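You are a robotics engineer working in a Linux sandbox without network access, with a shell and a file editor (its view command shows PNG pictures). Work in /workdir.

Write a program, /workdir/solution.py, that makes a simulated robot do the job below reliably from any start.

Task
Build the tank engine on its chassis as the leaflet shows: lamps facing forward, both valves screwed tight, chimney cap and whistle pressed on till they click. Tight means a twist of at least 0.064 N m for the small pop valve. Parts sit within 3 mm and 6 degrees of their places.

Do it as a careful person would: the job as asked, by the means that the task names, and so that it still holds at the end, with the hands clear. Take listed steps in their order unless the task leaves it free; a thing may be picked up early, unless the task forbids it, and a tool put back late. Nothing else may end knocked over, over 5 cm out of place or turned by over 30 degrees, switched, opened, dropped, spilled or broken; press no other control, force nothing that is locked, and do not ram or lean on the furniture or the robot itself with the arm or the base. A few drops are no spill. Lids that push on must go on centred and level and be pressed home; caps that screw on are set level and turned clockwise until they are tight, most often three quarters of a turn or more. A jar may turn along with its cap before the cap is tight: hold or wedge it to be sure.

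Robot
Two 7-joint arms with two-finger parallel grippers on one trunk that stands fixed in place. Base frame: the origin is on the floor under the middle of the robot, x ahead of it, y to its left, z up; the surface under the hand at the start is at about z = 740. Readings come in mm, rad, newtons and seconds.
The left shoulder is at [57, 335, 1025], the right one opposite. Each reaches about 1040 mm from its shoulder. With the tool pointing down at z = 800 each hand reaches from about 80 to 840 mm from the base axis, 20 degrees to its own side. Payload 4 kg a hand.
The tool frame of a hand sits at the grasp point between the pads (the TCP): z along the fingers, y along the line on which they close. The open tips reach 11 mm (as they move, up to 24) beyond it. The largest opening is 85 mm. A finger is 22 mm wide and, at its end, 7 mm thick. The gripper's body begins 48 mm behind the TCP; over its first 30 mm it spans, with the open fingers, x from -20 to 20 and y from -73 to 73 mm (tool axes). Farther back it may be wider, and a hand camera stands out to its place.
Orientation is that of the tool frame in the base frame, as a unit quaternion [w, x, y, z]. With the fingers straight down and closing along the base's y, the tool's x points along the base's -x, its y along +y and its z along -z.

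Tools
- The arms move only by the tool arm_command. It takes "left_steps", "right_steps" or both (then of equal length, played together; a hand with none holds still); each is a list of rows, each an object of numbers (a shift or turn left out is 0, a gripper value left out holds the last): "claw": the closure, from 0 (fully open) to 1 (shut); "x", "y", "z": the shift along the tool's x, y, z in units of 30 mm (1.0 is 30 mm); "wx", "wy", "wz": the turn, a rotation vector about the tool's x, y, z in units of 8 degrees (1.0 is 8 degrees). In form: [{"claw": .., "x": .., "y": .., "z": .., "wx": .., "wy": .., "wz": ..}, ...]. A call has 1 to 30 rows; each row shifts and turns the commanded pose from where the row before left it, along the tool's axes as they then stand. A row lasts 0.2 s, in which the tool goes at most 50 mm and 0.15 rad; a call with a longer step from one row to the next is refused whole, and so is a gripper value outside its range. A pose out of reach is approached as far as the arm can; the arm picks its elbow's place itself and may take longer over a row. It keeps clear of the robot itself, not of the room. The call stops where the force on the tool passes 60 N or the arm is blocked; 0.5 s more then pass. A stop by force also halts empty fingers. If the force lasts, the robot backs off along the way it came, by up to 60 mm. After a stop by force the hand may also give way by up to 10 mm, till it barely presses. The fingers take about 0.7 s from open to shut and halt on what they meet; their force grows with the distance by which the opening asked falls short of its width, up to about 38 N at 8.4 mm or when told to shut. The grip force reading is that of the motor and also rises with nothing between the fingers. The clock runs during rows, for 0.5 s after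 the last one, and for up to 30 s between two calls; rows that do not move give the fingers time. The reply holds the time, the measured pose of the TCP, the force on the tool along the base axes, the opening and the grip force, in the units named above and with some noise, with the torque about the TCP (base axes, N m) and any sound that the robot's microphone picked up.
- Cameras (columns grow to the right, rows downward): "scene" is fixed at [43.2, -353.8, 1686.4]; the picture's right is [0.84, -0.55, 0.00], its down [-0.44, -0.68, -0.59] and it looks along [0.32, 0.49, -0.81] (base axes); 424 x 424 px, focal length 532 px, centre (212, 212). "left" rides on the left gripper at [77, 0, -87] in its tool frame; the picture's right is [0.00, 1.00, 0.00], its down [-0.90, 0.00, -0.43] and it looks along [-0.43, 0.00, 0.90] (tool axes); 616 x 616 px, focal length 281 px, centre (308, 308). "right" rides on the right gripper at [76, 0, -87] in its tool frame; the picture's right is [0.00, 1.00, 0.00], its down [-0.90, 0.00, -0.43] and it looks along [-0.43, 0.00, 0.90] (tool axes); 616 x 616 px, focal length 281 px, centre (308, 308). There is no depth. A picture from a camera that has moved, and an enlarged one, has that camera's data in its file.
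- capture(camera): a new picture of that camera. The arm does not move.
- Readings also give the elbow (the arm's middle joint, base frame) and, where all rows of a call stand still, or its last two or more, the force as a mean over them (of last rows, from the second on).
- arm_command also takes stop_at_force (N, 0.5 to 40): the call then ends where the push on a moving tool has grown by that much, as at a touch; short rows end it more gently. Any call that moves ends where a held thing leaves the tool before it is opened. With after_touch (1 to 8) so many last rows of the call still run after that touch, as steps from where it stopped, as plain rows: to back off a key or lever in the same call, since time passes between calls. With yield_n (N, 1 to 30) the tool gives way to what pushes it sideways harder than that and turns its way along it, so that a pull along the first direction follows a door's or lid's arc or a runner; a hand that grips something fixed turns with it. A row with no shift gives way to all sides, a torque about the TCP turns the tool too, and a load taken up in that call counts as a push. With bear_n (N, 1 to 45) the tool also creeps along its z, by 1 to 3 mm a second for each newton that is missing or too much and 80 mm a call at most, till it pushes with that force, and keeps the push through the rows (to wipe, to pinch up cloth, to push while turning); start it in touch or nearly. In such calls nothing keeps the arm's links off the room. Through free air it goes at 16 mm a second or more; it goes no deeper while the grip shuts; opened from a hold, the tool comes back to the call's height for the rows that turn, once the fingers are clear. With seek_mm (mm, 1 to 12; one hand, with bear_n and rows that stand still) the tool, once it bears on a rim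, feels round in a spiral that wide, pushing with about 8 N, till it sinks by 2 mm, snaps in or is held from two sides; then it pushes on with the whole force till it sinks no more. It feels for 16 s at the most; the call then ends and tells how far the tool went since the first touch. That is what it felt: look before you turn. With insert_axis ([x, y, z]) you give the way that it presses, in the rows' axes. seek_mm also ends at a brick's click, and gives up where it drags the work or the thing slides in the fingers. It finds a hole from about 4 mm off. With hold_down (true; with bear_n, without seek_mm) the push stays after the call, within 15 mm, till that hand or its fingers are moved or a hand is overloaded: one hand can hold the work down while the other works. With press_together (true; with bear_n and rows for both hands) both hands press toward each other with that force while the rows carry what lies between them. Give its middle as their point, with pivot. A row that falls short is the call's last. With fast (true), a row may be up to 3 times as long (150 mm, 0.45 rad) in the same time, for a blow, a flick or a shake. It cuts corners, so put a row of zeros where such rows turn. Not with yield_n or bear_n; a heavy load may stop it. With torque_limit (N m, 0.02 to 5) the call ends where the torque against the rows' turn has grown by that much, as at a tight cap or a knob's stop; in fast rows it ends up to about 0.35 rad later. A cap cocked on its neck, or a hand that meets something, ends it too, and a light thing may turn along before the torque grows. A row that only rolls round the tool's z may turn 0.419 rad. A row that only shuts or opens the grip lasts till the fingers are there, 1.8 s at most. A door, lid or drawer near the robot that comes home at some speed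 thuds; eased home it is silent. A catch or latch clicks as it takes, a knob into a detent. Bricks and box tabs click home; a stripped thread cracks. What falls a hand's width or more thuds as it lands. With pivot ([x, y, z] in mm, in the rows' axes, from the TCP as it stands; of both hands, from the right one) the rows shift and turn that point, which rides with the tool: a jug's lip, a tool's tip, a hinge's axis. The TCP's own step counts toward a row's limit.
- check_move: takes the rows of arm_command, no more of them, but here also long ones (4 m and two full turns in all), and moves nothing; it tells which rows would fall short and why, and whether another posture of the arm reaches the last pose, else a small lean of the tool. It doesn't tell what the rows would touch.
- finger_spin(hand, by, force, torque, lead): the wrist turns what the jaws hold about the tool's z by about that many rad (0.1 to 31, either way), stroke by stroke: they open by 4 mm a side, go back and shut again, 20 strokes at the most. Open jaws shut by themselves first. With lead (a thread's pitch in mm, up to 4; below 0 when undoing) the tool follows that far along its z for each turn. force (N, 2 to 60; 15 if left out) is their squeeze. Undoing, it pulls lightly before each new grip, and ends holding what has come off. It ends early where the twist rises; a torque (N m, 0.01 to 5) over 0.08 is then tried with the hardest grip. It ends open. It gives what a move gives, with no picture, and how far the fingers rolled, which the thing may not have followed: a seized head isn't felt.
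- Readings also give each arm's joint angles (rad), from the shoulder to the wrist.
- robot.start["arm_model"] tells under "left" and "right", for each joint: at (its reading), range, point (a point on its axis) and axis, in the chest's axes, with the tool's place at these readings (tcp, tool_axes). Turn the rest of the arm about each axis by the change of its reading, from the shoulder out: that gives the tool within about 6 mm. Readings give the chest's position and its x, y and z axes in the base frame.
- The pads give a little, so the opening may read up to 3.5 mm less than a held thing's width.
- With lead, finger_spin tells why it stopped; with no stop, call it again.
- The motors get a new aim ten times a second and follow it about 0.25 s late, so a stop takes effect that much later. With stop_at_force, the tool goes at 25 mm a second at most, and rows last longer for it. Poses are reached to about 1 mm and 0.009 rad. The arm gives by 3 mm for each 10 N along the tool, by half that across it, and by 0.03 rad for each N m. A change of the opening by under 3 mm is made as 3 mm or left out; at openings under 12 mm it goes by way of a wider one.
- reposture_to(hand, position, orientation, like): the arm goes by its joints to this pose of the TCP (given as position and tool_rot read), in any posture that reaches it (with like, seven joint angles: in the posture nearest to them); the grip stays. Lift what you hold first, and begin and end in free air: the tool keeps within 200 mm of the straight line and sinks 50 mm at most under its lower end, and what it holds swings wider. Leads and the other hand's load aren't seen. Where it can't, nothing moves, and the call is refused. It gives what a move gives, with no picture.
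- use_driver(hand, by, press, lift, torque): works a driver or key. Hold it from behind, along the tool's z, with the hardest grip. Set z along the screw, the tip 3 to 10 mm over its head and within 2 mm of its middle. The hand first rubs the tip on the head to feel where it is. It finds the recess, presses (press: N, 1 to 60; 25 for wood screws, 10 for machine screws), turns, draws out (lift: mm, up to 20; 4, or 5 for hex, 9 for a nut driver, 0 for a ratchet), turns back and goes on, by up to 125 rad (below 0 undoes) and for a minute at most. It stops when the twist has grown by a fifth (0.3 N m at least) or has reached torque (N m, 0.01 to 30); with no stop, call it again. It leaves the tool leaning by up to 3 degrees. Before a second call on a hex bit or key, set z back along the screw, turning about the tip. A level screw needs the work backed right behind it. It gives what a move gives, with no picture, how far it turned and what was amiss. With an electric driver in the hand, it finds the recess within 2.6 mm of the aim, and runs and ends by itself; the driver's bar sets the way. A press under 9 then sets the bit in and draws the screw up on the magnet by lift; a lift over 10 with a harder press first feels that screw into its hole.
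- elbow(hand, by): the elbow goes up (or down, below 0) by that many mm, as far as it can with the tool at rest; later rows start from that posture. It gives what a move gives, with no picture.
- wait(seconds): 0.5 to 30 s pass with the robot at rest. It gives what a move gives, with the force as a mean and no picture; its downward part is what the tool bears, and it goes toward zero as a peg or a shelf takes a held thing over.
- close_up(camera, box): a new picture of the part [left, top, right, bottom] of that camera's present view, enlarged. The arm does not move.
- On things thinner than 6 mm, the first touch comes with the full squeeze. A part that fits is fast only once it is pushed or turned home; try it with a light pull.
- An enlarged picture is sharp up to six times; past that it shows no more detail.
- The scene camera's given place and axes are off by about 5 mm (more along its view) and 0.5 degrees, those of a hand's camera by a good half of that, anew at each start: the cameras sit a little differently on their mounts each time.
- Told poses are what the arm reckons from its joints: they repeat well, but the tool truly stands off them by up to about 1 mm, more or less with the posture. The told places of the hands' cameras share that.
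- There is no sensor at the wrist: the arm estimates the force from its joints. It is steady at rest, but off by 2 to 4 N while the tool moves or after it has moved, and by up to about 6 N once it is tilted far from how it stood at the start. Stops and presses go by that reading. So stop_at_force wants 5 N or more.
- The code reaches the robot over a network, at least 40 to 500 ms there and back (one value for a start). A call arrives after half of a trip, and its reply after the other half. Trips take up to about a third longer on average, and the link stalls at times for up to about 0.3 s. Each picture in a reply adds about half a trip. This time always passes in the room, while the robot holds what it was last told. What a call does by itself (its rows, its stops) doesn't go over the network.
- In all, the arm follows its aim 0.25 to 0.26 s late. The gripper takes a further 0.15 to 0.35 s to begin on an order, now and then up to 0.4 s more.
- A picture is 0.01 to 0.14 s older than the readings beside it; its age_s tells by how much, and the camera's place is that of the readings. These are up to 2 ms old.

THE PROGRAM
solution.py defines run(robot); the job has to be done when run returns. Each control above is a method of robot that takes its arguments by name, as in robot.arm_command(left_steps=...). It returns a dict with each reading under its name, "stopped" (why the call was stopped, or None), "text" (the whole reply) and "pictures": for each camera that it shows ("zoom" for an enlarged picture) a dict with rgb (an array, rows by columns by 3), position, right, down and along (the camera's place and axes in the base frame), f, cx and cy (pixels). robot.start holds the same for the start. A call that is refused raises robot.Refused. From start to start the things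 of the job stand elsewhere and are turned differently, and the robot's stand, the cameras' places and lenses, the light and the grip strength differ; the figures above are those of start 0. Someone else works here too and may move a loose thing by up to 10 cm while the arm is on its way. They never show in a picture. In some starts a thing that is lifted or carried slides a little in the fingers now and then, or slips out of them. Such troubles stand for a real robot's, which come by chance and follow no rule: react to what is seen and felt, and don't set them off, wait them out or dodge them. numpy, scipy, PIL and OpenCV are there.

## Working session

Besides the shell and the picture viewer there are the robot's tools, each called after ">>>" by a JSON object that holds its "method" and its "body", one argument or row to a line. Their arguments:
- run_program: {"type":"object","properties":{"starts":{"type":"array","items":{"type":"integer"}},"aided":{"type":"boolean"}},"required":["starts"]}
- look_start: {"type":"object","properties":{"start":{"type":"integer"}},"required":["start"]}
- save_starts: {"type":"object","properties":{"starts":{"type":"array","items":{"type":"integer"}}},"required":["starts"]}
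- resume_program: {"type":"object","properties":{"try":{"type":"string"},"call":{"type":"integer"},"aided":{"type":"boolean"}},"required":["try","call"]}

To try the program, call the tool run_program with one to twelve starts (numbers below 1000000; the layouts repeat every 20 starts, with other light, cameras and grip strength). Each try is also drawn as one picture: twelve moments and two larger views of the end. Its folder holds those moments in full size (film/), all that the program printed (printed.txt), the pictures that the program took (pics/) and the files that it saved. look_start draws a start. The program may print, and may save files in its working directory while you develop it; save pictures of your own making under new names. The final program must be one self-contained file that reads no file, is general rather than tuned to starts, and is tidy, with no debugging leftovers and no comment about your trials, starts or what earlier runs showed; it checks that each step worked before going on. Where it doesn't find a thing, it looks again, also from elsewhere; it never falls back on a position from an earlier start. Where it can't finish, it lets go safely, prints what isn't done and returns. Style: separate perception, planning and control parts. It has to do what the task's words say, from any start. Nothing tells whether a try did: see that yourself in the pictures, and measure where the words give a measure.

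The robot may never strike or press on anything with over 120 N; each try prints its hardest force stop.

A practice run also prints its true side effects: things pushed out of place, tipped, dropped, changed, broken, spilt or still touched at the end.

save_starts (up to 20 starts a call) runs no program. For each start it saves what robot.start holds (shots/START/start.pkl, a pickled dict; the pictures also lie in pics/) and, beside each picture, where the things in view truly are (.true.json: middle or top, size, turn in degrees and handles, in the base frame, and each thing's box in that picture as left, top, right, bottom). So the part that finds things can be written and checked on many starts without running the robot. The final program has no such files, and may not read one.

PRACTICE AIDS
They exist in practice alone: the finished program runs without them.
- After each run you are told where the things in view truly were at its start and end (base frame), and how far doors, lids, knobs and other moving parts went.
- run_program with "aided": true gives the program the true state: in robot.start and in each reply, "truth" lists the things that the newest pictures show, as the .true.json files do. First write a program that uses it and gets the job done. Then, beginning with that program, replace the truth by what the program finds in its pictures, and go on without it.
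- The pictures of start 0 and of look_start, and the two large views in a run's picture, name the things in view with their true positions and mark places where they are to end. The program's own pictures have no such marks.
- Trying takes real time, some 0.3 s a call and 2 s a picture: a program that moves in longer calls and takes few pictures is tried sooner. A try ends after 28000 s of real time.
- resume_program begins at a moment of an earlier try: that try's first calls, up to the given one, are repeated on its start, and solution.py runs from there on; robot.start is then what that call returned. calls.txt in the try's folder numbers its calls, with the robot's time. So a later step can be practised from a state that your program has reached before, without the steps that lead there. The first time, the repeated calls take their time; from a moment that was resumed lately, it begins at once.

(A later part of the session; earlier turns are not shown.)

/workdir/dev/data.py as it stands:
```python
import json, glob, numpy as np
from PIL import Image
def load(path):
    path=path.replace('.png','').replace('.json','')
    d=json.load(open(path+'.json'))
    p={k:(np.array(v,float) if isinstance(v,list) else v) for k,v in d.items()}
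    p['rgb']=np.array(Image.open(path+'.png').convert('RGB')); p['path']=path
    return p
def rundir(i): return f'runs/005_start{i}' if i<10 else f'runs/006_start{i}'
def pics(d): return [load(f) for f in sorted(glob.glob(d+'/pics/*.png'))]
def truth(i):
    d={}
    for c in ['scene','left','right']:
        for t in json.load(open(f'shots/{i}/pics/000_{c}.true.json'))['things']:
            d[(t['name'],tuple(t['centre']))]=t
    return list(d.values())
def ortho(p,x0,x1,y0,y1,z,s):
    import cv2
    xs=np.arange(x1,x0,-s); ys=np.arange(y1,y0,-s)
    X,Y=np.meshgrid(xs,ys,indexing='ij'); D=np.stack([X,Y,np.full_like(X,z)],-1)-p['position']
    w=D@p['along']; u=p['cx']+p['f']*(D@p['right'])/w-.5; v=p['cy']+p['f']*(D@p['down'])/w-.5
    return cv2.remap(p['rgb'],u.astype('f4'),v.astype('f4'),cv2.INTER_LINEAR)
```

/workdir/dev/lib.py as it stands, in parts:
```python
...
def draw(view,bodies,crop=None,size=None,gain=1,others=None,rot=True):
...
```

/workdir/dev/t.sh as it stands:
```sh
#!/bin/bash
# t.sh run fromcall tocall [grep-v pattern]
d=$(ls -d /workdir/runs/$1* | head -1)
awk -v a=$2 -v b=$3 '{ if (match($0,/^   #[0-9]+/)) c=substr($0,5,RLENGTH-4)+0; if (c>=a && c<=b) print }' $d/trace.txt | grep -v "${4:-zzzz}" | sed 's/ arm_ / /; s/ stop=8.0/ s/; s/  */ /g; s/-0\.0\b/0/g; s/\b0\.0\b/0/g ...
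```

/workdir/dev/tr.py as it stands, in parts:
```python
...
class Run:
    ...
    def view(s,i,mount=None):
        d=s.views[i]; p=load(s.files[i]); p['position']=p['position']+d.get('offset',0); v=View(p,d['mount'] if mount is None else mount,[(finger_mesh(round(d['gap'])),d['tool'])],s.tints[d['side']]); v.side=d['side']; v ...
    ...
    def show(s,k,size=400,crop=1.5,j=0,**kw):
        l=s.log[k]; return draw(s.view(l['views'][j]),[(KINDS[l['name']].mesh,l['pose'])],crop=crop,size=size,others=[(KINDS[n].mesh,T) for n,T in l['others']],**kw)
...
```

```bash
cd /workdir && cat src/c1_edges.py src/c2_search.py | cut -c1-220 | head -c 29500
```

```text
# ======================================================================================
# Perception
# ======================================================================================

class View:
    """A picture with its camera. `mount` is the measured correction to the camera's told place.

    `tints` collects the colour of the board's wood in the pictures of one camera.
    """

    def __init__(self, picture, mount=None, blockers=(), tints=None):
        self.tints = [] if tints is None else tints
        self.rgb = np.ascontiguousarray(picture['rgb'][..., :3])
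        self.f, self.centre = float(picture['f']), np.array([picture['cx'], picture['cy']], float)
        axes = np.array([picture['right'], picture['down'], picture['along']], float).T
        self.told = pose(Rotation.from_matrix(axes).as_matrix(), picture['position'])
        self.blockers = list(blockers)
        self.size = np.array(self.rgb.shape[1::-1])
        self.cache = {}
        self.set_mount(np.eye(4) if mount is None else mount)

    def set_mount(self, mount):
        self.mount, self.pose = mount, self.told @ mount
        self.eye, self.axes = self.pose[:3, 3], self.pose[:3, :3]

    def project(self, points):
        """Pixels and depths of points."""
        local = (np.asarray(points, float) - self.eye) @ self.axes
        depth = np.maximum(local[..., 2], 1.0)
        return self.centre + self.f * local[..., :2] / depth[..., None], depth

    def rays(self, pixels):
        flat = (np.asarray(pixels, float) - self.centre) / self.f
        return np.concatenate([flat, np.ones(flat.shape[:-1] + (1,))], -1) @ self.axes.T

    def on_level(self, pixels, z):
        rays = self.rays(pixels)
        return self.eye + rays * ((z - self.eye[2]) / np.minimum(rays[..., 2], -1e-3))[..., None]

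    def within(self, pixels, margin=2):
        return ((pixels > margin) & (pixels < self.size - margin)).all(-1)

    def cast(self, mesh, T, rays):
        return mesh.cast(apply(inverse(T), self.eye), rays @ T[:3, :3])

    def hidden(self, points, others, slack=1.0):
        """Which points lie behind the fingers or behind one of the other (mesh, pose) pairs."""
        rays = points - self.eye
        limit = 1 - slack / np.linalg.norm(rays, axis=1)
        hidden = np.zeros(len(points), bool)
        for mesh, T in itertools.chain(self.blockers, others):
            hidden |= self.cast(mesh, T, rays)[0] < limit
        return hidden

    def smoothed(self, sigma):
        key = round(2 * math.log2(sigma))
        if key not in self.cache:
            self.cache[key] = cv2.GaussianBlur(np.log(self.rgb.astype(np.float32) + 25), (0, 0), 2 ** (key / 2))
        return self.cache[key]


def sample(image, pixels):
    """Image values at an (n, m, 2) array of pixel positions."""
    grid = (pixels - 0.5).astype(np.float32)
    return cv2.remap(image, grid[..., 0], grid[..., 1], cv2.INTER_LINEAR, borderMode=cv2.BORDER_REPLICATE)


Edges = namedtuple('Edges', 'view points pixels normals scale outline edge along offsets strengths')


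def expected_edges(view, mesh, T, others=(), count=260):
    """Points on the edges of a mesh that the view should show, with their image normals."""
    eye = apply(inverse(T), view.eye)
    first, second = mesh.facing(eye)[mesh.sides].T
    rough = (mesh.colours[mesh.sides] == ROUGH).T
    shown = np.flatnonzero(((first != second) | (first & second & mesh.sharp)) & ~(rough[0] & rough[1]))
    ends, depths = view.project(apply(T, mesh.ends[shown]))
    lengths = np.linalg.norm(ends[:, 1] - ends[:, 0], axis=1) * (depths.min(1) > 20)
    total = np.concatenate([[0], np.cumsum(np.minimum(lengths, 2000))])
    marks = np.arange(0.5, min(count * 8, total[-1] / 2)) * max(total[-1] / (count * 8), 2)
    index = np.minimum(np.searchsorted(total, marks) - 1, len(shown) - 1)
    along = (marks - total[index]) / np.maximum(total[index + 1] - total[index], 1e-9)
    edge = shown[index]
    points = mesh.ends[edge, 0] + along[:, None] * (mesh.ends[edge, 1] - mesh.ends[edge, 0])
    pixels, depths = view.project(apply(T, points))
    keep = np.flatnonzero(view.within(pixels, 4))
    keep = keep[::max(1, round(len(keep) / (2 * count)))]
    if len(keep):
        keep = keep[~view.hidden(apply(T, points[keep]), [(mesh, T)], 0.4)]
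    if len(keep):
        keep = keep[~view.hidden(apply(T, points[keep]), others, 2.0)]
    tangents = unit(ends[index[keep], 1] - ends[index[keep], 0])
    normals = np.stack([tangents[:, 1], -tangents[:, 0]], 1)
    outline = (first != second)[edge[keep]]
    return Edges(view, points[keep], pixels[keep], normals, view.f / depths[keep], outline, edge[keep], along[keep],
                 None, None)


def measured_edges(edges, reach):
    """Looks to both sides of each expected point, `reach` mm far, for the three best changes of colour."""
    step = max(reach * float(np.median(edges.scale)) / 12, 0.6)
    ticks = np.arange(-14, 15) * step
    line = edges.pixels[:, None] + ticks[None, :, None] * edges.normals[:, None]
    tangents = edges.normals[:, None, ::-1] * [-1, 1]
    image = edges.view.smoothed(max(0.7, 0.7 * step))
    profile = sum(sample(image, line + tangents * k * max(step, 1.5)) for k in (-1, 0, 1)) / 3
    change = profile[:, 2:] - profile[:, :-2]
    grey = change.mean(2, keepdims=True)
    slope = np.linalg.norm(grey + 2 * (change - grey), axis=2)
    before, here, after = slope[:, :-2], slope[:, 1:-1], slope[:, 2:]
    peaks = np.where((here > before) & (here >= after), here, 0)
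    offsets = ticks[2:-2] + step * 0.5 * (before - after) / np.minimum(before - 2 * here + after, -1e-6)
    best = np.argsort(-peaks, 1)[:, :3]
    peaks, offsets = np.take_along_axis(peaks, best, 1), np.take_along_axis(offsets, best, 1)
    strengths = peaks ** 2 / (peaks ** 2 + 0.08 ** 2) * np.sqrt(peaks / np.maximum(peaks[:, :1], 1e-6))
    return edges._replace(offsets=np.where(peaks > 0, offsets, 1e3), strengths=strengths)


def edge_errors(edges, T, spread):
    """How far each point is from the edge that it is taken to belong to (mm), with weight and gradient."""
    view, points = edges.view, apply(T, edges.points)
    pixels, depths = view.project(points)
    gone = ((pixels - edges.pixels) * edges.normals).sum(1)
    errors = (edges.offsets - gone[:, None]) / edges.scale[:, None]
    spread = np.maximum(spread, 0.7 / edges.scale)[:, None]
    odds = edges.strengths * np.exp(-0.5 * np.minimum((errors / spread) ** 2, 50))
    shares = odds / (odds.sum(1, keepdims=True) + 0.2)
    weights = shares.sum(1)
    lean = ((pixels - view.centre) * edges.normals).sum(1) / view.f
    gradient = np.column_stack([edges.normals, -lean]) @ view.axes.T * (view.f / depths / edges.scale)[:, None]
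    support = odds.max(1)
    return (shares * errors).sum(1) / np.maximum(weights, 1e-9), weights, gradient, points, support


Fit = namedtuple('Fit', 'pose support shown')


def looseness(T, shifts, turns, axes=np.eye(3), pivot=None):
    """The information matrix of a pose that is known to so many mm along, and degrees about, the given axes."""
    lever = np.zeros(3) if pivot is None else pivot - T[:3, 3]
    change = np.block([[axes.T, axes.T @ np.cross(np.eye(3), lever).T], [np.zeros((3, 3)), axes.T]])
    sigmas = np.concatenate([np.broadcast_to(shifts, 3), np.radians(np.broadcast_to(turns, 3))])
    return change.T @ np.diag(sigmas ** -2.0) @ change


def fit(mesh, start, views, known, others=(), reaches=(4, 2, 1), mount=None):
    """The pose near `start` at which the edges of a mesh lie on those in the views.

    `known` tells how well the start is known. With `mount`, the camera's mount is found as well and
    set in the views. The result tells what share of the edges was found, and on how many points.
    """
    T, supports = start, []
    for reach in reaches:
        expected = [expected_edges(view, mesh, T, others) for view in views]
        found = [measured_edges(edges, reach) for edges in expected if len(edges.points) >= 8]
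        for spread in np.geomspace(0.6 * reach, 0.22 * reach, 5):
            normal, right, supports = np.zeros((12, 12)), np.zeros(12), []
            normal[:6, :6], right[:6] = known, -known @ difference(T, start)
            normal[6:, 6:] = looseness(np.eye(4), 3.0, 0.4) * (1e12 if mount is None else 1)
            right[6:] = 0 if mount is None else -normal[6:, 6:] @ difference(mount, np.eye(4))
            for edges in found:
                errors, weights, gradient, points, support = edge_errors(edges, T, spread)
                axes = edges.view.told[:3, :3]
                slopes = np.hstack([gradient, np.cross(points - T[:3, 3], gradient),
                                    -gradient @ axes, -np.cross(points - edges.view.eye, gradient) @ axes])
                weights = weights * 40 / max(len(errors), 150) / np.maximum(max(0.3, spread), 0.7 / edges.scale) ** 2
                normal += slopes.T @ (slopes * weights[:, None])
                right += slopes.T @ (weights * errors)
                supports.append(support)
            step = np.linalg.solve(normal, right)
            T = nudged(T, step[:6])
            if mount is not None:
                mount = nudged(mount, step[6:])
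                for view in views:
                    view.set_mount(mount)
    supports = np.concatenate(supports + [[]])
    return Fit(T, float(supports.sum() / max(len(supports), 1)), len(supports))


# The range of each material in brightness, red over green and green over blue: logarithms, against the board's wood.
# Further lines for a material cover its highlights and its sides, which mirror the wood.
NEUTRAL = (-0.19, -0.05), (-0.36, -0.17)
PALETTE = [
    (WOOD, (-0.85, 0.25), (-0.05, 0.06), (-0.10, 0.10)),
    (TABLE, (-0.30, 0.25), *NEUTRAL),
    (GREEN, (-2.2, 0.3), (-1.5, -0.2), (-0.2, 0.6)),
    (GREEN, (-1.3, -0.25), (-0.2, 0.02), (0.18, 0.42)),
    (BLACK, (-3.0, -0.4), (-0.18, 0.0), (-0.36, -0.08)),
    (BLACK, (-3.0, -1.25), (-0.1, 0.06), (-0.2, 0.03)),
    (BRASS, (-1.3, 0.6), (0.0, 0.33), (0.24, 1.3)),
    (BRASS, (-0.2, 0.6), (-0.06, 0.1), (0.24, 1.3)),
    (BRASS, (0.28, 0.9), (-0.14, 0.1), (-0.2, 0.3)),
    (COPPER, (-1.5, 0.3), (0.2, 0.8), (-0.05, 0.5)),
    (WHITE, (-0.15, 0.8), *NEUTRAL),
    (WHITE, (-0.75, 0.0), (-0.08, 0.06), (-0.17, 0.05)),
    (RED, (-2.2, -0.3), (0.5, 1.8), (-0.3, 0.4)),
    (GREY, (-1.1, -0.2), *NEUTRAL),
    (STEEL, (-0.9, 0.9), (-0.19, 0.0), (-0.36, -0.1)),
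    (BEECH, (-1.3, 0.05), (0.09, 0.25), (-0.03, 0.22)),
    (BROWN, (-2.0, -0.55), (0.04, 0.3), (-0.17, 0.1)),
    (PAPER, (0.0, 0.8), (-0.15, -0.02), (-0.3, -0.12)),
    (ROUGH, (-3.0, -0.4), (-0.2, 0.3), (-0.36, 0.1)),
]
SOFTNESS = (0.12, 0.04, 0.07)


def likeness(rgb, wood_at, tints):
    """For each material, how well each pixel fits it, from 0 to 1. Colours count against the wood seen in a mask, or before."""
    red, green, blue = np.log(rgb.astype(np.float32) + 12).transpose(2, 0, 1)
    features = green, red - green, green - blue
    warm = wood_at & (abs(features[1] - 0.13) < 0.09) & (abs(features[2] - 0.29) < 0.16) & (green > 4.4)
    if warm.mean() > 0.1:
        wood = [np.median(f[warm]) for f in features]
        tints.append(wood)
    else:
        wood = np.median(tints, 0) if tints else (5.15, 0.13, 0.29)
    layers = np.zeros((ROUGH + 1,) + green.shape, np.float32)
    for material, *ranges in PALETTE:
        match = 1
        for values, middle, (low, high), soft in zip(features, wood, ranges, SOFTNESS):
            beyond = abs(values - np.float32(middle + (low + high) / 2)) - (high - low) / 2
            match = match * np.clip(1 - beyond / soft, 0, 1)
        layers[material] = np.maximum(layers[material], match)
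    return layers


class Evidence:
    """The colours of a view, at half its size, beside what the things known so far would show there."""

    def __init__(self, view, things):
        self.view, self.size = view, view.size // 2
        self.rays = view.rays(np.moveaxis(np.indices(self.size[::-1])[::-1], 0, -1).reshape(-1, 2) * 2 + 1.0)
        self.depth = (TABLE_TOP - view.eye[2]) / np.minimum(self.rays[:, 2], -1e-3)
        self.shown = np.full(len(self.rays), TABLE)
        self.open = np.ones(len(self.rays), bool)
        for mesh, T in view.blockers:
            self.open &= view.cast(mesh, T, self.rays)[1] < 0
        self.things, self.explained = [], None
        self.add(*things)
        wood_at = (self.shown == WOOD) if (self.shown == WOOD).any() else self.open & (self.shown == TABLE)
        small = cv2.resize(view.rgb, tuple(self.size), interpolation=cv2.INTER_AREA)
        self.layers = likeness(small, wood_at.reshape(self.size[::-1]), view.tints).reshape(ROUGH + 1, -1)

    def add(self, *things):
        self.things += things
        for mesh, T in (thing.body for thing in things):
            reach, face = self.view.cast(mesh, T, self.rays)
            nearer = reach < self.depth
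            self.depth[nearer], self.shown[nearer], self.explained = reach[nearer], mesh.colours[face[nearer]], None

    def locate(self, points):
        """The index of each point's pixel, and whether the point is in sight."""
        pixels, depths = self.view.project(points)
        cells = np.clip(pixels / 2, 0, self.size - 1).astype(np.int32)
        index = cells[..., 1] * self.size[0] + cells[..., 0]
        return index, self.view.within(pixels, 0) & self.open[index] & (depths < self.depth[index] + 4)

    def gains(self, points, materials):
        """How much better its material fits each point's pixel than what is known to be there; and whether it is in sight."""
        if self.explained is None:
            self.explained = np.zeros(len(self.rays), np.float32)
            for material in np.unique(self.shown):
                near = cv2.dilate((self.shown == material).astype(np.uint8).reshape(self.size[::-1]), np.ones((3, 3), np.uint8))
                self.explained = np.maximum(self.explained, self.layers[material] * near.ravel())
        index, seen = self.locate(points)
        return (self.layers[materials, index] - self.explained[index]) * seen, seen


Template = namedtuple('Template', 'points normals materials hull area')
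COMPASS = np.array([[math.cos(a), math.sin(a)] for a in np.arange(10) * np.pi / 5])


@lru_cache(maxsize=None)
def template(kind):
    """Points on a part, about its middle, in random order. They favour what is seen from all round, and rare materials."""
    mesh, random, hits = kind.mesh, np.random.default_rng(0), []
    ways = unit(random.normal(size=(60, 3)))
    for way in ways:
        eye = mesh.middle + 20 * mesh.radius * way
        aims = random.uniform(-1, 1, (300, 2)) @ swing(Z, way)[:3, :2].T * mesh.radius + mesh.middle
        reach, face = mesh.cast(eye, aims - eye)
        hits.append(np.column_stack([eye + (aims - eye)[face >= 0] * reach[face >= 0, None] - mesh.middle, face[face >= 0]]))
    hits = np.concatenate(hits)
    materials = mesh.colours[hits[:, 3].astype(int)]
    odds = np.bincount(materials)[materials] ** -0.4
    chosen = hits[random.choice(len(hits), 600, replace=False, p=odds / odds.sum())]
    points, faces = chosen[:, :3], chosen[:, 3].astype(int)
    hull = mesh.corners[np.unique((mesh.corners @ np.concatenate([ways[:20], -ways[:20]]).T).argmax(0))] - mesh.middle
    return Template(points, mesh.normals[faces], mesh.colours[faces], hull, 16 * mesh.radius ** 2 * len(hits) / (60 * 300))


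def halo(kind, turns, middles, item):
    """For parts in many poses: on what share of a line round their outline their main material shows in a view."""
    shape = template(kind)
    hull = middles[:, None] + shape.hull @ turns.transpose(0, 2, 1)
    outermost = (item.view.project(hull)[0] @ COMPASS.T).argmax(1)
    ring = np.take_along_axis(hull, outermost[..., None], 1) + (4 + 0.08 * kind.mesh.radius) * COMPASS @ item.view.axes[:, :2].T
    steps = np.roll(ring, 1, 1) - ring
    lengths = np.linalg.norm(steps @ item.view.axes[:, :2], axis=2)
    shown = sum(np.maximum(item.gains(ring + t * steps, np.bincount(shape.materials).argmax())[0], 0) for t in (0.25, 0.75)) / 2
    return (shown * lengths).sum(1) / lengths.sum(1)


def colour_scores(kind, turns, middles, evidence, count, strict=1.0):
    """For parts in many poses: the area (mm2) in a view that their colours explain anew, and that as a share of it all.

    The same colours just outside a part's outline count against it, as far as the score is strict.
    """
    points, normals, materials = (values[:count] for values in template(kind)[:3])
    total, weight, views = np.zeros((3, len(turns)))
    for item in evidence:
        pixels, depths = item.view.project(middles)
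        near = np.flatnonzero(item.view.within(pixels, -0.5 * kind.mesh.radius * item.view.f / depths[:, None]))
        facing = np.maximum(np.einsum('ni,nij->nj', unit(item.view.eye - middles[near]), turns[near]) @ normals.T, 0)
        gains, seen = item.gains(middles[near, None] + points @ turns[near].transpose(0, 2, 1), materials)
        gains, seen = (gains * facing).sum(1), (seen * facing).sum(1)
        hopeful = near[gains > 0]
        total[near] += gains
        total[hopeful] -= 0.7 * strict * halo(kind, turns[hopeful], middles[hopeful], item) * seen[gains > 0]
        weight[near] += seen
        views[near] += seen / np.maximum(facing.sum(1), 1e-6)
    return total / np.maximum(views, 1) * template(kind).area / len(points), total / np.maximum(weight, 0.1 * len(points))


@lru_cache(maxsize=None)
def rests(kind):
    """The turns in which a part can lie on a level surface. The one in which it is laid out comes first."""
    sides = [turn(axis, 90) @ turn(Z, 30 * (kind is VALVE)) for axis in {0: [Y], 1: [Y, -Y, X, -X], 2: [Y, X]}[kind.folds]]
    ends = [np.eye(4), turn(X, 180)] * kind.standing
    return np.array(sides + ends if kind is WHISTLE else ends + sides)[:, :3, :3]


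def apart(kind, turns, middles, other_turn, other_middle):
    """Roughly how far the ends of parts in these poses are from those of another."""
    sideways = [np.linalg.norm(turns[..., 0] - sign * other_turn[:, 0], axis=-1) for sign in (1, -1)]
    spun = {0: 0, 1: sideways[0], 2: np.minimum(*sideways)}[kind.folds]
    swung = np.linalg.norm(turns[..., 2] - other_turn[:, 2], axis=-1)
    return np.linalg.norm(middles - other_middle, axis=-1) + 0.7 * kind.mesh.radius * np.maximum(swung, spun)


def colour_candidates(kind, evidence, scene, zone, tumbled, effort):
    """The poses in a zone (x0, y0, x1, y1) that the colours speak most for, by rounds of random trials near the best.

    A part that has tumbled may lie in any way and on top of other things.
    """
    random, mesh, shape = np.random.default_rng(effort), kind.mesh, template(kind)
    feet = np.concatenate([shape.points[:30], shape.hull])
    terrain = scene.heights().at if tumbled else scene.ground

    def random_turns(n):
        lying = rests(kind)[random.integers(len(rests(kind)) if tumbled else 1, size=n)]
        level = Rotation.from_rotvec(random.uniform(0, 2 * np.pi, (n, 1)) * Z).as_matrix() @ lying
        return np.where(random.random((n, 1, 1)) < 0.4 * tumbled, Rotation.random(n, random).as_matrix(), level)

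    n = effort * int(np.clip((zone[2] - zone[0]) * (zone[3] - zone[1]) / (3 if tumbled else 0.7 * min(mesh.radius, 30)), 3000, 32000))
    turns = random_turns(n)
    middles = np.column_stack([random.uniform(zone[:2], zone[2:], (n, 2)), random.choice([0.0, 2000.0], n)])
    for spread, keep in [(0.5, 40), (0.35, 30), (0.22, 22), (0.13, 16), (0.08, 12), (0.04, 10), (0, 3 + kind.count + 2 * tumbled)]:
        reach = feet @ turns.transpose(0, 2, 1)
        low, high = ((level(reach + middles[:, None]) - reach[..., 2]).max(1) for level in (scene.ground, terrain))
        middles[:, 2] = np.clip(middles[:, 2], low, np.maximum(low, high))
        scores = colour_scores(kind, turns, middles, evidence, 36 if len(turns) == n else 100 if spread > 0.15 else 220, 1 - 1.7 * spread)[0]
        scores[((middles[:, :2] < zone[:2]) | (middles[:, :2] > zone[2:])).any(1)] = 0
        if not tumbled:
            tilt = np.degrees(np.arccos(np.clip(turns[:, 2] @ rests(kind)[0, 2], -1, 1)))
            scores[tilt > np.where(abs(scene.inset(middles)) < mesh.radius, min(35, 700 / mesh.radius), 0.1)] = 0
        best = []
        while len(best) < keep * (1 + effort) / 2 and scores.max() > 0.01 * shape.area:
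            best.append(scores.argmax())
            scores[apart(kind, turns, middles, turns[best[-1]], middles[best[-1]]) < 0.55 * mesh.radius] = 0
            scores[np.linalg.norm(middles - middles[best[-1]], axis=1) < mesh.radius] *= 0.93 if tumbled else 0.75
        if not spread or not best:
            return [pose(turns[i], middles[i] - turns[i] @ mesh.middle) for i in best]
        parents = np.repeat(best, 50)
        noise = random.normal(size=(len(parents), 6)) * spread * random.random((len(parents), 1))
        noise[:, 3:5] *= random.random((len(parents), 1)) < 0.35
        noise[:, 5] += np.pi / 2 * random.integers(4, size=len(parents)) * (random.random(len(parents)) < 0.15)
        noise[::50] = 0
        middles = middles[parents] + noise[:, :3] * min(mesh.radius, 60)
        turns = Rotation.from_rotvec(noise[:, 3:] * [1.5, 1.5, 1]).as_matrix() @ turns[parents]
        fresh = (random.random(len(parents)) < spread) & (np.arange(len(parents)) % 50 > 0)
        turns[fresh] = random_turns(len(parents))[fresh]


def levelled(kind, T, scene, tolerance=4.0):
    """The pose of a part that lies flat on the board or on the table within so many degrees of T, or None."""
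    ups = rests(kind)[:, 2]
    up = ups[np.argmax(ups @ T[2, :3])]
    if kind.folds == 0 and abs(up[2]) < 0.5:
        up = unit(T[2, :3] * [1, 1, 0])
        if kind is VALVE:
            up = apply(turn(Z, 30 + 60 * round((math.degrees(math.atan2(up[1], up[0])) - 30) / 60)), X)
    middle = apply(T, kind.mesh.middle)
    result = shift(*middle) @ swing(T[:3, :3] @ up, Z) @ shift(*-middle) @ T
    corners = apply(result, kind.mesh.corners)
    rise = scene.ground(middle) - (result[2, 3] if up[2] > 0.9 else corners[:, 2].min())
    flat = abs(T[2, :3] @ up) > math.cos(math.radians(tolerance)) or kind is VALVE and abs(T[2, 2]) < math.sin(math.radians(tolerance))
    return shift(z=rise) @ result if flat and abs(rise) < 3 + 0.15 * tolerance else None


def with_symmetry(kind, T, known):
    """Adds that a round part's turn about its own axis is of no concern."""
    return known + looseness(T, 1e3, (1e3, 1e3, 0.1), T[:3, :3]) if kind.folds == 0 and kind is not VALVE else known


def lying_loose(kind, T, slack, level):
    """How well a part's pose is known if it may be so many mm off, and if it lies level on the ground or not."""
    rise, tilt = (0.4, 0.3) if level else (0.6 * slack, 2 * slack)
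    return with_symmetry(kind, T, looseness(T, (slack, slack, rise), (tilt, tilt, 3 * slack), pivot=apply(T, kind.mesh.middle)))


Sighting = namedtuple('Sighting', 'thing support gain merit')


def sighted(kind, T, evidence, scene):
    """A candidate, fitted to the edges and judged by them and by its colours."""
    middle, radius = apply(T, kind.mesh.middle), kind.mesh.radius
    near = sorted(evidence, key=lambda item: np.linalg.norm(item.view.project(middle)[0] - item.view.size / 2))[:4]
    views = [item.view for item in near if item.view.within(item.view.project(middle)[0], -radius)]
    others = [thing.body for thing in evidence[0].things if np.linalg.norm(thing.middle - middle) < thing.kind.mesh.radius + radius + 50]
    reaches = (9, 5, 3, 1.8) if radius > 40 else (4, 2.5, 1.5)
    flat, found = levelled(kind, T, scene, 16), []
    if flat is not None:
        found.append(fit(kind.mesh, flat, views, lying_loose(kind, flat, reaches[0], True), others, reaches))
    if flat is None or found[0].support < 0.55 and scene.inset(middle) < radius:
        free = fit(kind.mesh, T, views, lying_loose(kind, T, reaches[0], False), others, reaches[:1] + reaches)
        if flat is None or levelled(kind, free.pose, scene) is None:
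            found.append(free._replace(support=0.93 * free.support))
    best = max(found, key=lambda result: result.support)
    gain = float(colour_scores(kind, best.pose[None, :3, :3], apply(best.pose, kind.mesh.middle)[None], near, 1000)[1][0])
    support = best.support * min(1, best.shown / 60)
    return Sighting(Thing(kind, best.pose), support, gain, support + 0.5 * gain)


def look_alikes(kind, T, tumbled):
    """The same part turned about its middle in the ways that leave its outline much as it is."""
    size, middle, result = kind.mesh.high - kind.mesh.low, kind.mesh.middle, []
    for R in Rotation.create_group('O').as_matrix():
        other = T @ shift(*middle) @ pose(R) @ shift(*-middle)
        same = [apart(kind, U[:3, :3], middle, other[:3, :3], middle) < 1 for U in [T] + result]
        stays = abs(other[2, 2] - T[2, 2]) < 0.3 and (kind.folds == 0 or other[2, :3] @ T[2, :3] > 0.9)
        if not any(same) and (abs(abs(R) @ size - size) < 0.3 * size).all() and (tumbled or stays):
            result.append(other)
    return result


def overlap(first, second):
    """Whether two things would take up the same room: a good share of the smaller lies deep under the skin of the larger."""
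    small, large = sorted((first, second), key=lambda thing: thing.kind.mesh.radius)
    mesh = small.kind.mesh
    if np.linalg.norm(small.middle - large.middle) > mesh.radius + large.kind.mesh.radius:
        return False
    inner = apply(inverse(large.pose) @ small.pose, mesh.middle + 0.7 * template(small.kind).points[:60])
    skin, faces = large.kind.mesh.surface(3.0)
    nearest = np.linalg.norm(inner[:, None] - skin, axis=2).argmin(1)
    return (((inner - skin[nearest]) * large.kind.mesh.normals[faces[nearest]]).sum(1) < 0.5).mean() > 0.35


def best_reading(sighting, evidence, scene, tumbled, margin=0.0):
    """A sighting, or one of its look-alikes if that is better by a margin."""
    kind = sighting.thing.kind
    rivals = [sighted(kind, T, evidence, scene) for T in look_alikes(kind, sighting.thing.pose, tumbled)]
    return max([sighting] + rivals, key=lambda rival: rival.merit + margin * (rival is sighting))


def find_things(scene, views, wanted, zone, tumbled=False, bar=0.78):
    """Looks for the wanted kinds, the large ones first, and notes in the scene those that it is sure of.

    Gives the leads to the rest: the sightings that fell short, the best first.
    """
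    evidence, wanted = [Evidence(view, scene.known()) for view in views], list(wanted)
    for effort in (1, 3):
        leads = []
        for kind in sorted(set(wanted), key=lambda kind: (-template(kind).area, kind.name)):
            candidates = [thing.pose for thing in scene.things if thing.kind is kind and thing.lost]
            for anyhow in {False, tumbled}:
                candidates += colour_candidates(kind, evidence, scene, zone, anyhow, effort)
            for sighting in sorted((sighted(kind, T, evidence, scene) for T in candidates), key=lambda sighting: -sighting.merit):
                if kind not in wanted or any(overlap(sighting.thing, other) for other in scene.known(scene.board, scene.chassis)):
                    continue
                if sighting.merit > bar - 0.25:
                    sighting = best_reading(sighting, evidence, scene, tumbled)
                if sighting.merit > bar:
                    wanted.remove(kind)
                    scene.note(sighting.thing)
                    for item in evidence:
                        item.add(sighting.thing)
                else:
                    leads.append(sighting)
    return sorted((lead for lead in leads if lead.thing.kind in wanted and lead.merit > 0.4), key=lambda lead: -lead.merit)


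def fit_sheet(kind, T, views, others):
    return fit(kind.mesh, T, views, looseness(T, (8, 8, 0.2), (0.02, 0.02, 1.5)), others, (18, 11, 7, 4))


def find_sheet(kind, views, others, near, span):
    """The board or the leaflet, within a span of a spot: first where its material ends all round its outline, then by its edges."""
    evidence, face = [Evidence(view, []) for view in views], np.argmax(kind.mesh.normals[:, 2] * kind.mesh.areas)
    material, corners = {BOARD: (WOOD, rectangle(*BOARD.mesh.high)), CARD: (PAPER, kind.mesh.quads[face])}[kind]
    sides = list(zip(corners, np.roll(corners, 1, 0)))
    outline = np.concatenate([np.linspace(a, b, 25) for a, b in sides])
    outward = np.repeat([unit((a + b) / 2 - corners.mean(0)) for a, b in sides], 25, 0)
    origins = np.stack(np.meshgrid(*[np.arange(-half, half + 1, 11) for half in span], [0]), -1).reshape(-1, 1, 3) + [*near, TABLE_TOP]
    trials = []
    for yaw in np.arange(-20, 21, 2):
        scores = 0
        for item in evidence:
            (inner, inner_seen), (outer, outer_seen) = (item.locate(apply(turn(Z, yaw), outline + margin * outward) + origins)
                                                        for margin in (-8, 11))
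            scores += (item.layers[material, inner] * (1 - item.layers[material, outer]) * inner_seen * outer_seen).sum(1)
        trials.append((scores.max(), shift(*origins[scores.argmax(), 0]) @ turn(Z, yaw)))
    T = max(trials, key=lambda trial: trial[0])[1]
    found = fit_sheet(kind, T, views, others)
    return Thing(kind, found.pose) if found.support > 0.3 else None
```

```bash
cd /workdir && cat src/c1_edges.py src/c2_search.py | cut -c1-220 | tail -c +29501; cat dev/lib.py dev/exp2.py; ls shots start0 start0/pics view | head -80
```

```text
import sys,pickle,os,glob,time; sys.path.insert(0,'/workdir/dev')
from data import *; from mont import mont
for _f in sorted(glob.glob('/workdir/src/[a-z]*.py')): exec(compile(open(_f).read(),_f,'exec'))
Kind.__repr__=lambda k:k.name; Thing.__repr__=lambda t:'%s%s'%(t.kind.name,t.middle.round())
np.set_printoptions(precision=2,suppress=True,linewidth=170)
def draw(view,bodies,crop=None,size=None,gain=1,others=None,rot=True):
    im=view.rgb.copy(); P=[]
    for i,(m,T) in enumerate(bodies):
        e=expected_edges(view,m,T,[b for j,b in enumerate(bodies) if j!=i] if others is None else others,count=400); P.append(e.pixels)
    P=np.concatenate(P+[np.zeros((0,2))]); size=size or im.shape[0]
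    if crop and len(P): c=(P.min(0)+P.max(0))/2; h=(P.max(0)-P.min(0)).max()*.5*crop
    else: c=view.size/2; h=view.size[0]/2
    s=size/(2*h); M=np.array([[s,0,size/2-s*(c[0]-.5)-.5],[0,s,size/2-s*(c[1]-.5)-.5]])
    im=cv2.warpAffine(im,M,(size,size),flags=cv2.INTER_CUBIC if s>=1 else cv2.INTER_AREA)
    if gain!=1: im=(255*(im/255.)**(1/gain)).astype('u1')
    for q in (P-c)*s+size/2:
        if 0<=q[0]<size and 0<=q[1]<size: im[int(q[1]),int(q[0])]=(255,0,255)
    return im[::-1,::-1].copy() if rot else im
CAM=pose(np.array([[0,1,0],[-.903,0,-.43],[-.43,0,.903]]).T,(76.5,0,-87))
def hviews(d,last=None,gap=85.):
    out=[]; cams={}
    for p in pics(d)[:last]:
        t=p['path'].split('_')[-1]
        if t!='zoom': cams[t]=p['position']
        hand=min(cams,key=lambda c:np.linalg.norm(cams[c]-p['position']))
        if hand=='scene': continue
        v=View(p); v.blockers=[(finger_mesh(gap),v.told@inverse(CAM))]; v.hand=hand; v.zoom=t=='zoom'; v.path=p['path']; out.append(v)
    return out
def up(x,y,yaw,z=749): return shift(x,y,z)@turn(Z,yaw)
def main(robot):
    b=Builder(robot)
    if b.scout.find_bench(): mark(b,'bench'); b.scout.survey(LOOSE_KINDS); mark(b,'surveyed')
def run(robot): guarded(main,robot)
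shots:
0
1
10
11
12
13
14
15
16
17
18
19
2
3
4
5
6
7
8
9

start0:
pics

start0/pics:
000_left.json
000_left.png
000_right.json
000_right.png
000_scene.json
000_scene.png

view:
a.png
b.png
c.png
m_left_0.png
m_left_1.png
m_right_0.png
m_right_1.png
m_scene_0.png
m_scene_1.png
truth.txt
```

```bash
cd /workdir && grep -n "^==" runs/014_start0/trace.txt; dev/t.sh 014 150 262 "check" | tail -n 110 | cut -c1-170
```

```text
56:== [0] left side tank  call 75
78:== [1] right side tank  call 95
98:== [2] boiler  call 113
128:== [3] smokebox  call 140
147:== [4] smokebox  call 163
164:== [5] smokebox  call 180
194:== [6] rear valve  call 207
215:== [7] rear valve  call 227
216:== [8] front valve  call 227
233:== [9] front valve  call 244
253:== [10] front valve  call 262
254:== [11] left filler lid  call 262
275:== [12] right filler lid  call 281
303:== [13] right filler lid  call 314
351:== [14] right filler lid  call 358
406:== [15] right filler lid  call 413
463:== [16] right filler lid  call 471
520:== [17] right filler lid  call 529
580:== [18] right filler lid  call 592
644:== [19] right filler lid  call 657
704:== [20] right filler lid  call 717
710:== [21] right filler lid  call 722
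728:== [22] right filler lid  call 745
732:== [23] right filler lid  call 746
find[2] views 38-40 of 1 NOT [] leads [] 7s
== [4] smokebox call 163
 plan smokebox right cost 16 w 50.0 take[1 p4.0 yaw -3 lean 0] leave[0 p4.0 yaw -90 lean 0] tip [1.0 0 53.0] to [330 -126 792] 3.4s
 #167 r n11 t300 [266.0 86.2 866.3] F [1 -0 -0] q[0.9 0.6 -0.3 1.7 0.2 0.9 1.7] g 58.4 0 
 read smokebox [266.4 82.1 748.7] yaw 87 tilt 0 s0.74 g0.80 m1.14 
 fit[30] confirm smokebox [41] at [266.5 82.0 748.6] d [0.1 0 -0.1] [0 0 0] sup 0.65 n351 
 #169 r n1 t303 [266.7 85.3 866.6] F [2 -2 -1] q g 58.4 0 
 #170 r n12 s t306 [266.4 85.3 822.1] F [0 -1 0] q g 58.4 0.1 
 read smokebox [266.4 82.3 748.6] yaw 87 tilt 0 s0.85 g0.69 m1.19 
 fit[31] confirm smokebox [42] at [266.4 82.3 748.5] d [0.1 0 -0.2] [0 0 0] sup 0.76 n300 
 #172 r n1 t309 [266.9 84.8 822.3] F [-0 -3 2] q g 46.7 25.6 
 #174 r n17 t314 [327.2 -124.9 836.6] F [-1 0 -3] q[0.7 0.4 0 2.2 0 0.6 1.0] g 46.7 25.9 
 fit[32] gauge smokebox [43] at [326.9 -124.9 763.0] d [0.6 1.5 0] [0.1 1.0 -0.4] sup 0.67 n289 
 #176 r n1 t315 [324.4 -125.5 836.7] F [1 -2 -2] q g 46.7 26.3 
 #177 r n3 s t317 [324.9 -125.6 825.9] F [0 -2 -1] q g 46.7 26.4 
 #178 r n5 s t319 [324.7 -125.7 822.3] F [1 -1 -2] q g 46.7 26.1 row 5: TOUCH 
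 #179 r n1 t320 [324.3 -125.6 822.5] F [1 -2 0] q g 58.4 0.1 
 #180 r n3 t322 [324.5 -125.1 867.9] F [1 -2 -2] q g 58.4 0.1 
== [5] smokebox call 180
 plan smokebox right cost 3 w 58.0 take[2 p4.0 yaw -0 lean 0] leave[0 p4.0 yaw -92 lean 0] tip [3.3 0 31.0] to [378 106 865] 0.1s
 #184 r n15 t327 [328.3 -124.5 843.2] F [-0 -2 0] q[0.4 0.4 -0.3 2.1 0.2 0.6 2.2] g 66.5 0.1 
 read smokebox [327.5 -125.5 748.5] yaw 0 tilt 0 s0.71 g0.73 m1.08 
 fit[33] confirm smokebox [44] at [327.6 -125.5 748.3] d [0.2 0 -0.3] [0 0 0] sup 0.62 n343 
 #186 r n1 t329 [330.5 -122.9 843.4] F [1 -2 -0] q g 66.5 0 
 #187 r n12 s t332 [330.7 -123.4 799.0] F [1 -1 2] q g 66.5 0 
 read smokebox [327.2 -125.4 748.6] yaw 0 tilt 0 s0.76 g0.87 m1.19 
 fit[34] confirm smokebox [45] at [327.3 -125.4 748.5] d [0.1 0 -0.1] [0 0 0] sup 0.62 n433 
 #189 r n1 t335 [330.5 -123.5 799.3] F [-0 -1 0] q g 57.5 31.5 
 #191 r n17 t340 [377.7 108.8 950.9] F [1 -1 -2] q[1.0 0.6 0.1 1.3 -0.1 1.2 0.6] g 57.5 31.5 
 fit[35] gauge smokebox [46] at [378.6 111.7 900.2] d [0.5 1.3 -0.2] [0 -0.1 -0.1] sup 0.53 n340 
 fit[36] line_up chassis [46] at [382.5 235.6 748.4] d [-0.3 -0.1 -0.1] [0 0 0.1] sup 0.79 n138 
 #193 r n1 t342 [376.6 107.6 950.9] F [2 0 -3] q g 57.5 30.8 
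 #194 r n18 s t344 [377.8 107.6 927.7] F [1 -1 -1] q g 57.5 31.3 row 9: TOUCH 
** PUT smokebox [ 0.5 0.5 55.3]
 #196 r n6 t347 [376.6 107.2 951.1] F [1 -2 -2] q[1.0 0.6 0.1 1.3 -0.1 1.2 0.6] g 57.5 30.8 
 fit[37] gauge smokebox [47] at [377.6 110.0 900.4] d [0.3 0.3 0] [0.4 -0.1 -0.1] sup 0.54 n340 
 fit[38] line_up chassis [47] at [382.5 235.6 748.5] d [-0.3 -0.2 -0.1] [0 0 0] sup 0.79 n140 
 #198 r n1 t349 [376.7 107.2 951.3] F [1 -2 -2] q g 57.5 31.1 
 #199 r n18 s t353 [375.7 106.2 882.0] F [2 -1 -1] q g 57.5 30.8 
 #200 r n1 t354 [377.8 107.2 883.1] F [1 -1 -3] q g 57.5 31.5 
 #201 r n1 t355 [376.9 107.7 881.9] F [1 -3 -3] q g 57.5 32.0 
 #202 r n1 t356 [377.2 106.3 883.3] F [2 -1 -3] q g 57.5 31.3 
 #203 r n1 t358 [376.7 107.7 882.2] F [2 -1 -2] q g 57.5 31.1 
 #204 r n8 s t360 [377.1 107.3 872.2] F [-0 -2 -1] q g 57.5 30.9 row 8: TOUCH 
** PUT smokebox [-0. 0.1 -0.3]
 #205 r n1 t362 [377.3 107.5 872.5] F [0 -2 2] q g 66.7 0 
 #206 r n3 t363 [377.3 107.5 917.7] F [1 -0 -3] q g 66.7 0 
 fit[39] verify smokebox [48] at [378.7 111.1 821.2] d [0.4 1.0 -0.6] [0.5 -0.1 0] sup 0.73 n273 
== [6] rear valve call 207
 plan valve left cost 78 w 16.2 take[30 p2.5 yaw 158 lean 0] leave[29 p4.0 yaw -77 lean 90] tip [2.6 -1.5 22.4] to [385 279 912] 6.4s
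 #209 r n17 t375 [327.6 -557.3 1080.3] F [1 1 -1] q[0.1 0.1 0.9 1.7 -0.1 1.4 0.8] g 66.7 0 
 #213 l n19 t381 [485.1 -55.9 821.1] F [2 0 1] q[0.6 0.9 -0.2 1.3 0.2 1.0 -0.5] g 21.6 0 
 read valve [505.3 -64.2 756.0] yaw -173 tilt 90 s0.54 g0.90 m0.99 
 fit[40] confirm valve [49] at [505.3 -64.2 756.0] d [0 0 0] [0 0 0] sup 0.46 n346 
 #215 l n1 t383 [485.6 -55.2 821.3] F [2 0 2] q g 21.6 0.1 
 #216 l n12 s t386 [485.1 -55.2 776.7] F [-0 -1 2] q g 21.6 0.1 
 read valve [505.8 -64.2 756.0] yaw -172 tilt 90 s0.55 g0.54 m0.81 
 fit[41] confirm valve [50] at [505.8 -64.2 756.0] d [0 0 0] [0 0 -0.1] sup 0.45 n350 
 #218 l n1 t389 [485.0 -55.2 776.7] F [-1 -1 2] q g 16.1 35.2 
 #220 l n24 t395 [380.5 301.2 954.6] F [-0 -1 -2] q[-1.3 1.2 -0.7 2.1 -0.7 1.1 -0.5] g 16.1 34.9 
 fit[42] gauge valve [51] at [385.4 280.1 932.2] d [0.3 -0.9 0.2] [0.6 0.1 0] sup 0.44 n382 
 fit[43] line_up boiler [51] at [382.0 216.5 821.6] d [-0.2 0.1 0] [0 0 -0.3] sup 0.58 n394 
 #222 l n1 t397 [380.4 300.6 954.3] F [-2 -1 -1] q g 16.1 35.3 
 #223 l n7 s t399 [380.0 300.5 928.0] F [-2 -2 0] q g 16.1 35.0 
 #224 l n9 s t401 [379.9 299.9 925.1] F [-2 -1 2] q g 16.1 35.2 row 5: TOUCH 
** PUT rear valve [ 0.1 -0.5 7.5]
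 #225 l n1 t403 [380.1 300.3 925.6] F [-1 -1 3] q g 24.4 0.1 
 #226 l n3 t404 [379.7 300.7 969.6] F [-1 -2 -2] q g 24.4 0 
 fit[44] verify valve [52] at [384.0 278.6 895.8] d [-0.6 -0.5 0.4] [-2.2 0 -2.1] sup 0.20 n538 
== [7] rear valve call 227
== [8] front valve call 227
 plan valve left cost 60 w 33.0 take[30 p2.5 yaw 168 lean 0] leave[0 p4.0 yaw 135 lean 0] tip [7.5 6.0 16.5] to [518 166 756] 5.7s
 #231 l n23 t417 [481.5 26.2 823.9] F [2 -2 1] q[0.4 0.8 -0.4 1.5 0.3 0.9 -0.7] g 38.4 0 
 read valve [486.6 8.8 756.1] yaw 109 tilt 90 s0.60 g0.91 m1.06 
 fit[45] confirm valve [53] at [486.7 8.8 756.1] d [0.1 0 0] [0 0 0.1] sup 0.54 n571 
 #233 l n1 t420 [480.8 26.1 824.4] F [1 -1 0] q g 38.4 0.1 
 #234 l n12 s t423 [481.0 26.3 775.9] F [0 -1 2] q g 38.4 0 
 read valve [486.6 8.7 756.2] yaw 109 tilt 90 s0.68 g0.90 m1.13 
 fit[46] confirm valve [54] at [486.6 8.8 756.3] d [0 0 0] [0 0 -0.1] sup 0.60 n504 
 #236 l n1 t426 [480.9 26.3 776.1] F [0 0 2] q g 29.9 22.0 
 #238 l n11 t430 [512.0 172.0 790.6] F [0 -1 2] q[0 0.8 -0.5 1.7 0.5 0.8 0] g 29.9 22.2 
 fit[47] gauge valve [55] at [507.6 154.9 771.2] d [1.0 0.6 0.4] [-1.6 -1.4 0.7] sup 0.54 n668 
 #240 l n1 t431 [511.3 170.8 791.0] F [1 -0 1] q g 29.9 22.9 
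 #241 l n3 s t433 [510.9 171.3 779.4] F [1 -0 2] q g 29.9 22.9 
 #242 l n5 s t435 [511.3 171.2 776.0] F [1 -1 2] q g 29.9 21.6 row 5: TOUCH 
 #243 l n1 t436 [511.4 171.1 776.0] F [1 -1 1] q g 41.2 0.1 
 #244 l n3 t438 [511.3 171.1 821.5] F [1 -1 2] q g 41.2 0 
== [9] front valve call 244
 plan valve left cost 51 w 16.2 take[11 p4.0 yaw 44 lean 45] leave[18 p4.0 yaw 73 lean 45] tip [-2.6 1.5 12.7] to [383 239 912] 1.8s
 #248 l n14 t445 [527.5 176.4 821.8] F [-1 0 0] q[-0.4 1.4 -1.2 1.1 0.5 1.5 1.9] g 23.9 0.1 
 read valve [506.3 154.7 756.0] yaw 75 tilt 90 s0.60 g0.86 m1.02 
 fit[48] confirm valve [56] at [506.3 154.7 756.0] d [0 0 0] [0 0 0.1] sup 0.52 n356 
 #250 l n1 t447 [527.6 175.5 822.4] F [-0 0 2] q g 23.9 0 
 #251 l n12 s t450 [527.7 175.2 776.3] F [2 1 2] q g 23.9 0 
 read valve [506.0 154.8 756.0] yaw 75 tilt 90 s0.58 g0.51 m0.83 
 fit[49] confirm valve [57] at [506.0 154.8 755.9] d [0 0 0] [0 0 0.1] sup 0.50 n353 
 #253 l n1 t453 [527.5 175.6 775.6] F [-0 -2 0] q g 16.1 32.5 
 #255 l n19 t458 [377.8 219.9 964.9] F [3 -0 0] q[0.4 0.6 -0.8 1.9 0.8 1.6 0.4] g 16.1 31.5 
 fit[50] gauge valve [58] at [384.3 239.0 934.8] d [0.5 -0.3 -0.3] [-1.2 0.4 -0.6] sup 0.53 n445 
 fit[51] line_up boiler [58] at [381.3 216.8 821.5] d [-0.9 0.3 -0.1] [0 0 -0.2] sup 0.59 n404 
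 #257 l n1 t460 [375.7 219.9 964.6] F [2 -0 2] q g 16.1 31.9 
 #258 l n8 s t462 [375.9 219.9 936.3] F [2 -1 2] q g 16.1 32.5 
 #259 l n9 s t465 [375.7 220.6 928.2] F [1 -1 2] q g 16.1 32.7 row 8: TOUCH 
** PUT front valve [0.2 0.9 3.1]
 #260 l n1 t467 [375.2 219.5 928.3] F [0 -0 -0] q g 24.8 0.1 
 #261 l n3 t468 [375.5 220.0 973.6] F [2 -1 0] q g 24.8 0.1 
 fit[52] verify valve [59] at [382.4 239.2 899.2] d [-0.7 0.1 3.7] [0.4 -1.2 -0.5] sup 0.45 n318 
== [10] front valve call 262
== [11] left filler lid call 262
 plan filler lid left cost 31 w 18.0 take[2 p4.0 yaw -142 lean 15] leave[9 p4.0 yaw 178 lean 15] tip [0.5 0.1 6.8] to [423 191 868] 1.4s
```

```bash
cd /workdir && cat > /tmp/a.py <<'E'
exec(open('/workdir/dev/tr.py').read())
r=Run('014')
ims=[r.show(k,size=330,crop=2.2) for k in (42,44,50,52)]
ims+=[draw(r.view(i),[],size=330) for i in (72,73,74,75)]
cv2.imwrite('view/a.png',np.vstack([np.hstack(ims[:4]),np.hstack(ims[4:])])[...,::-1])
E
python /tmp/a.py
```

```text
(no output)
```

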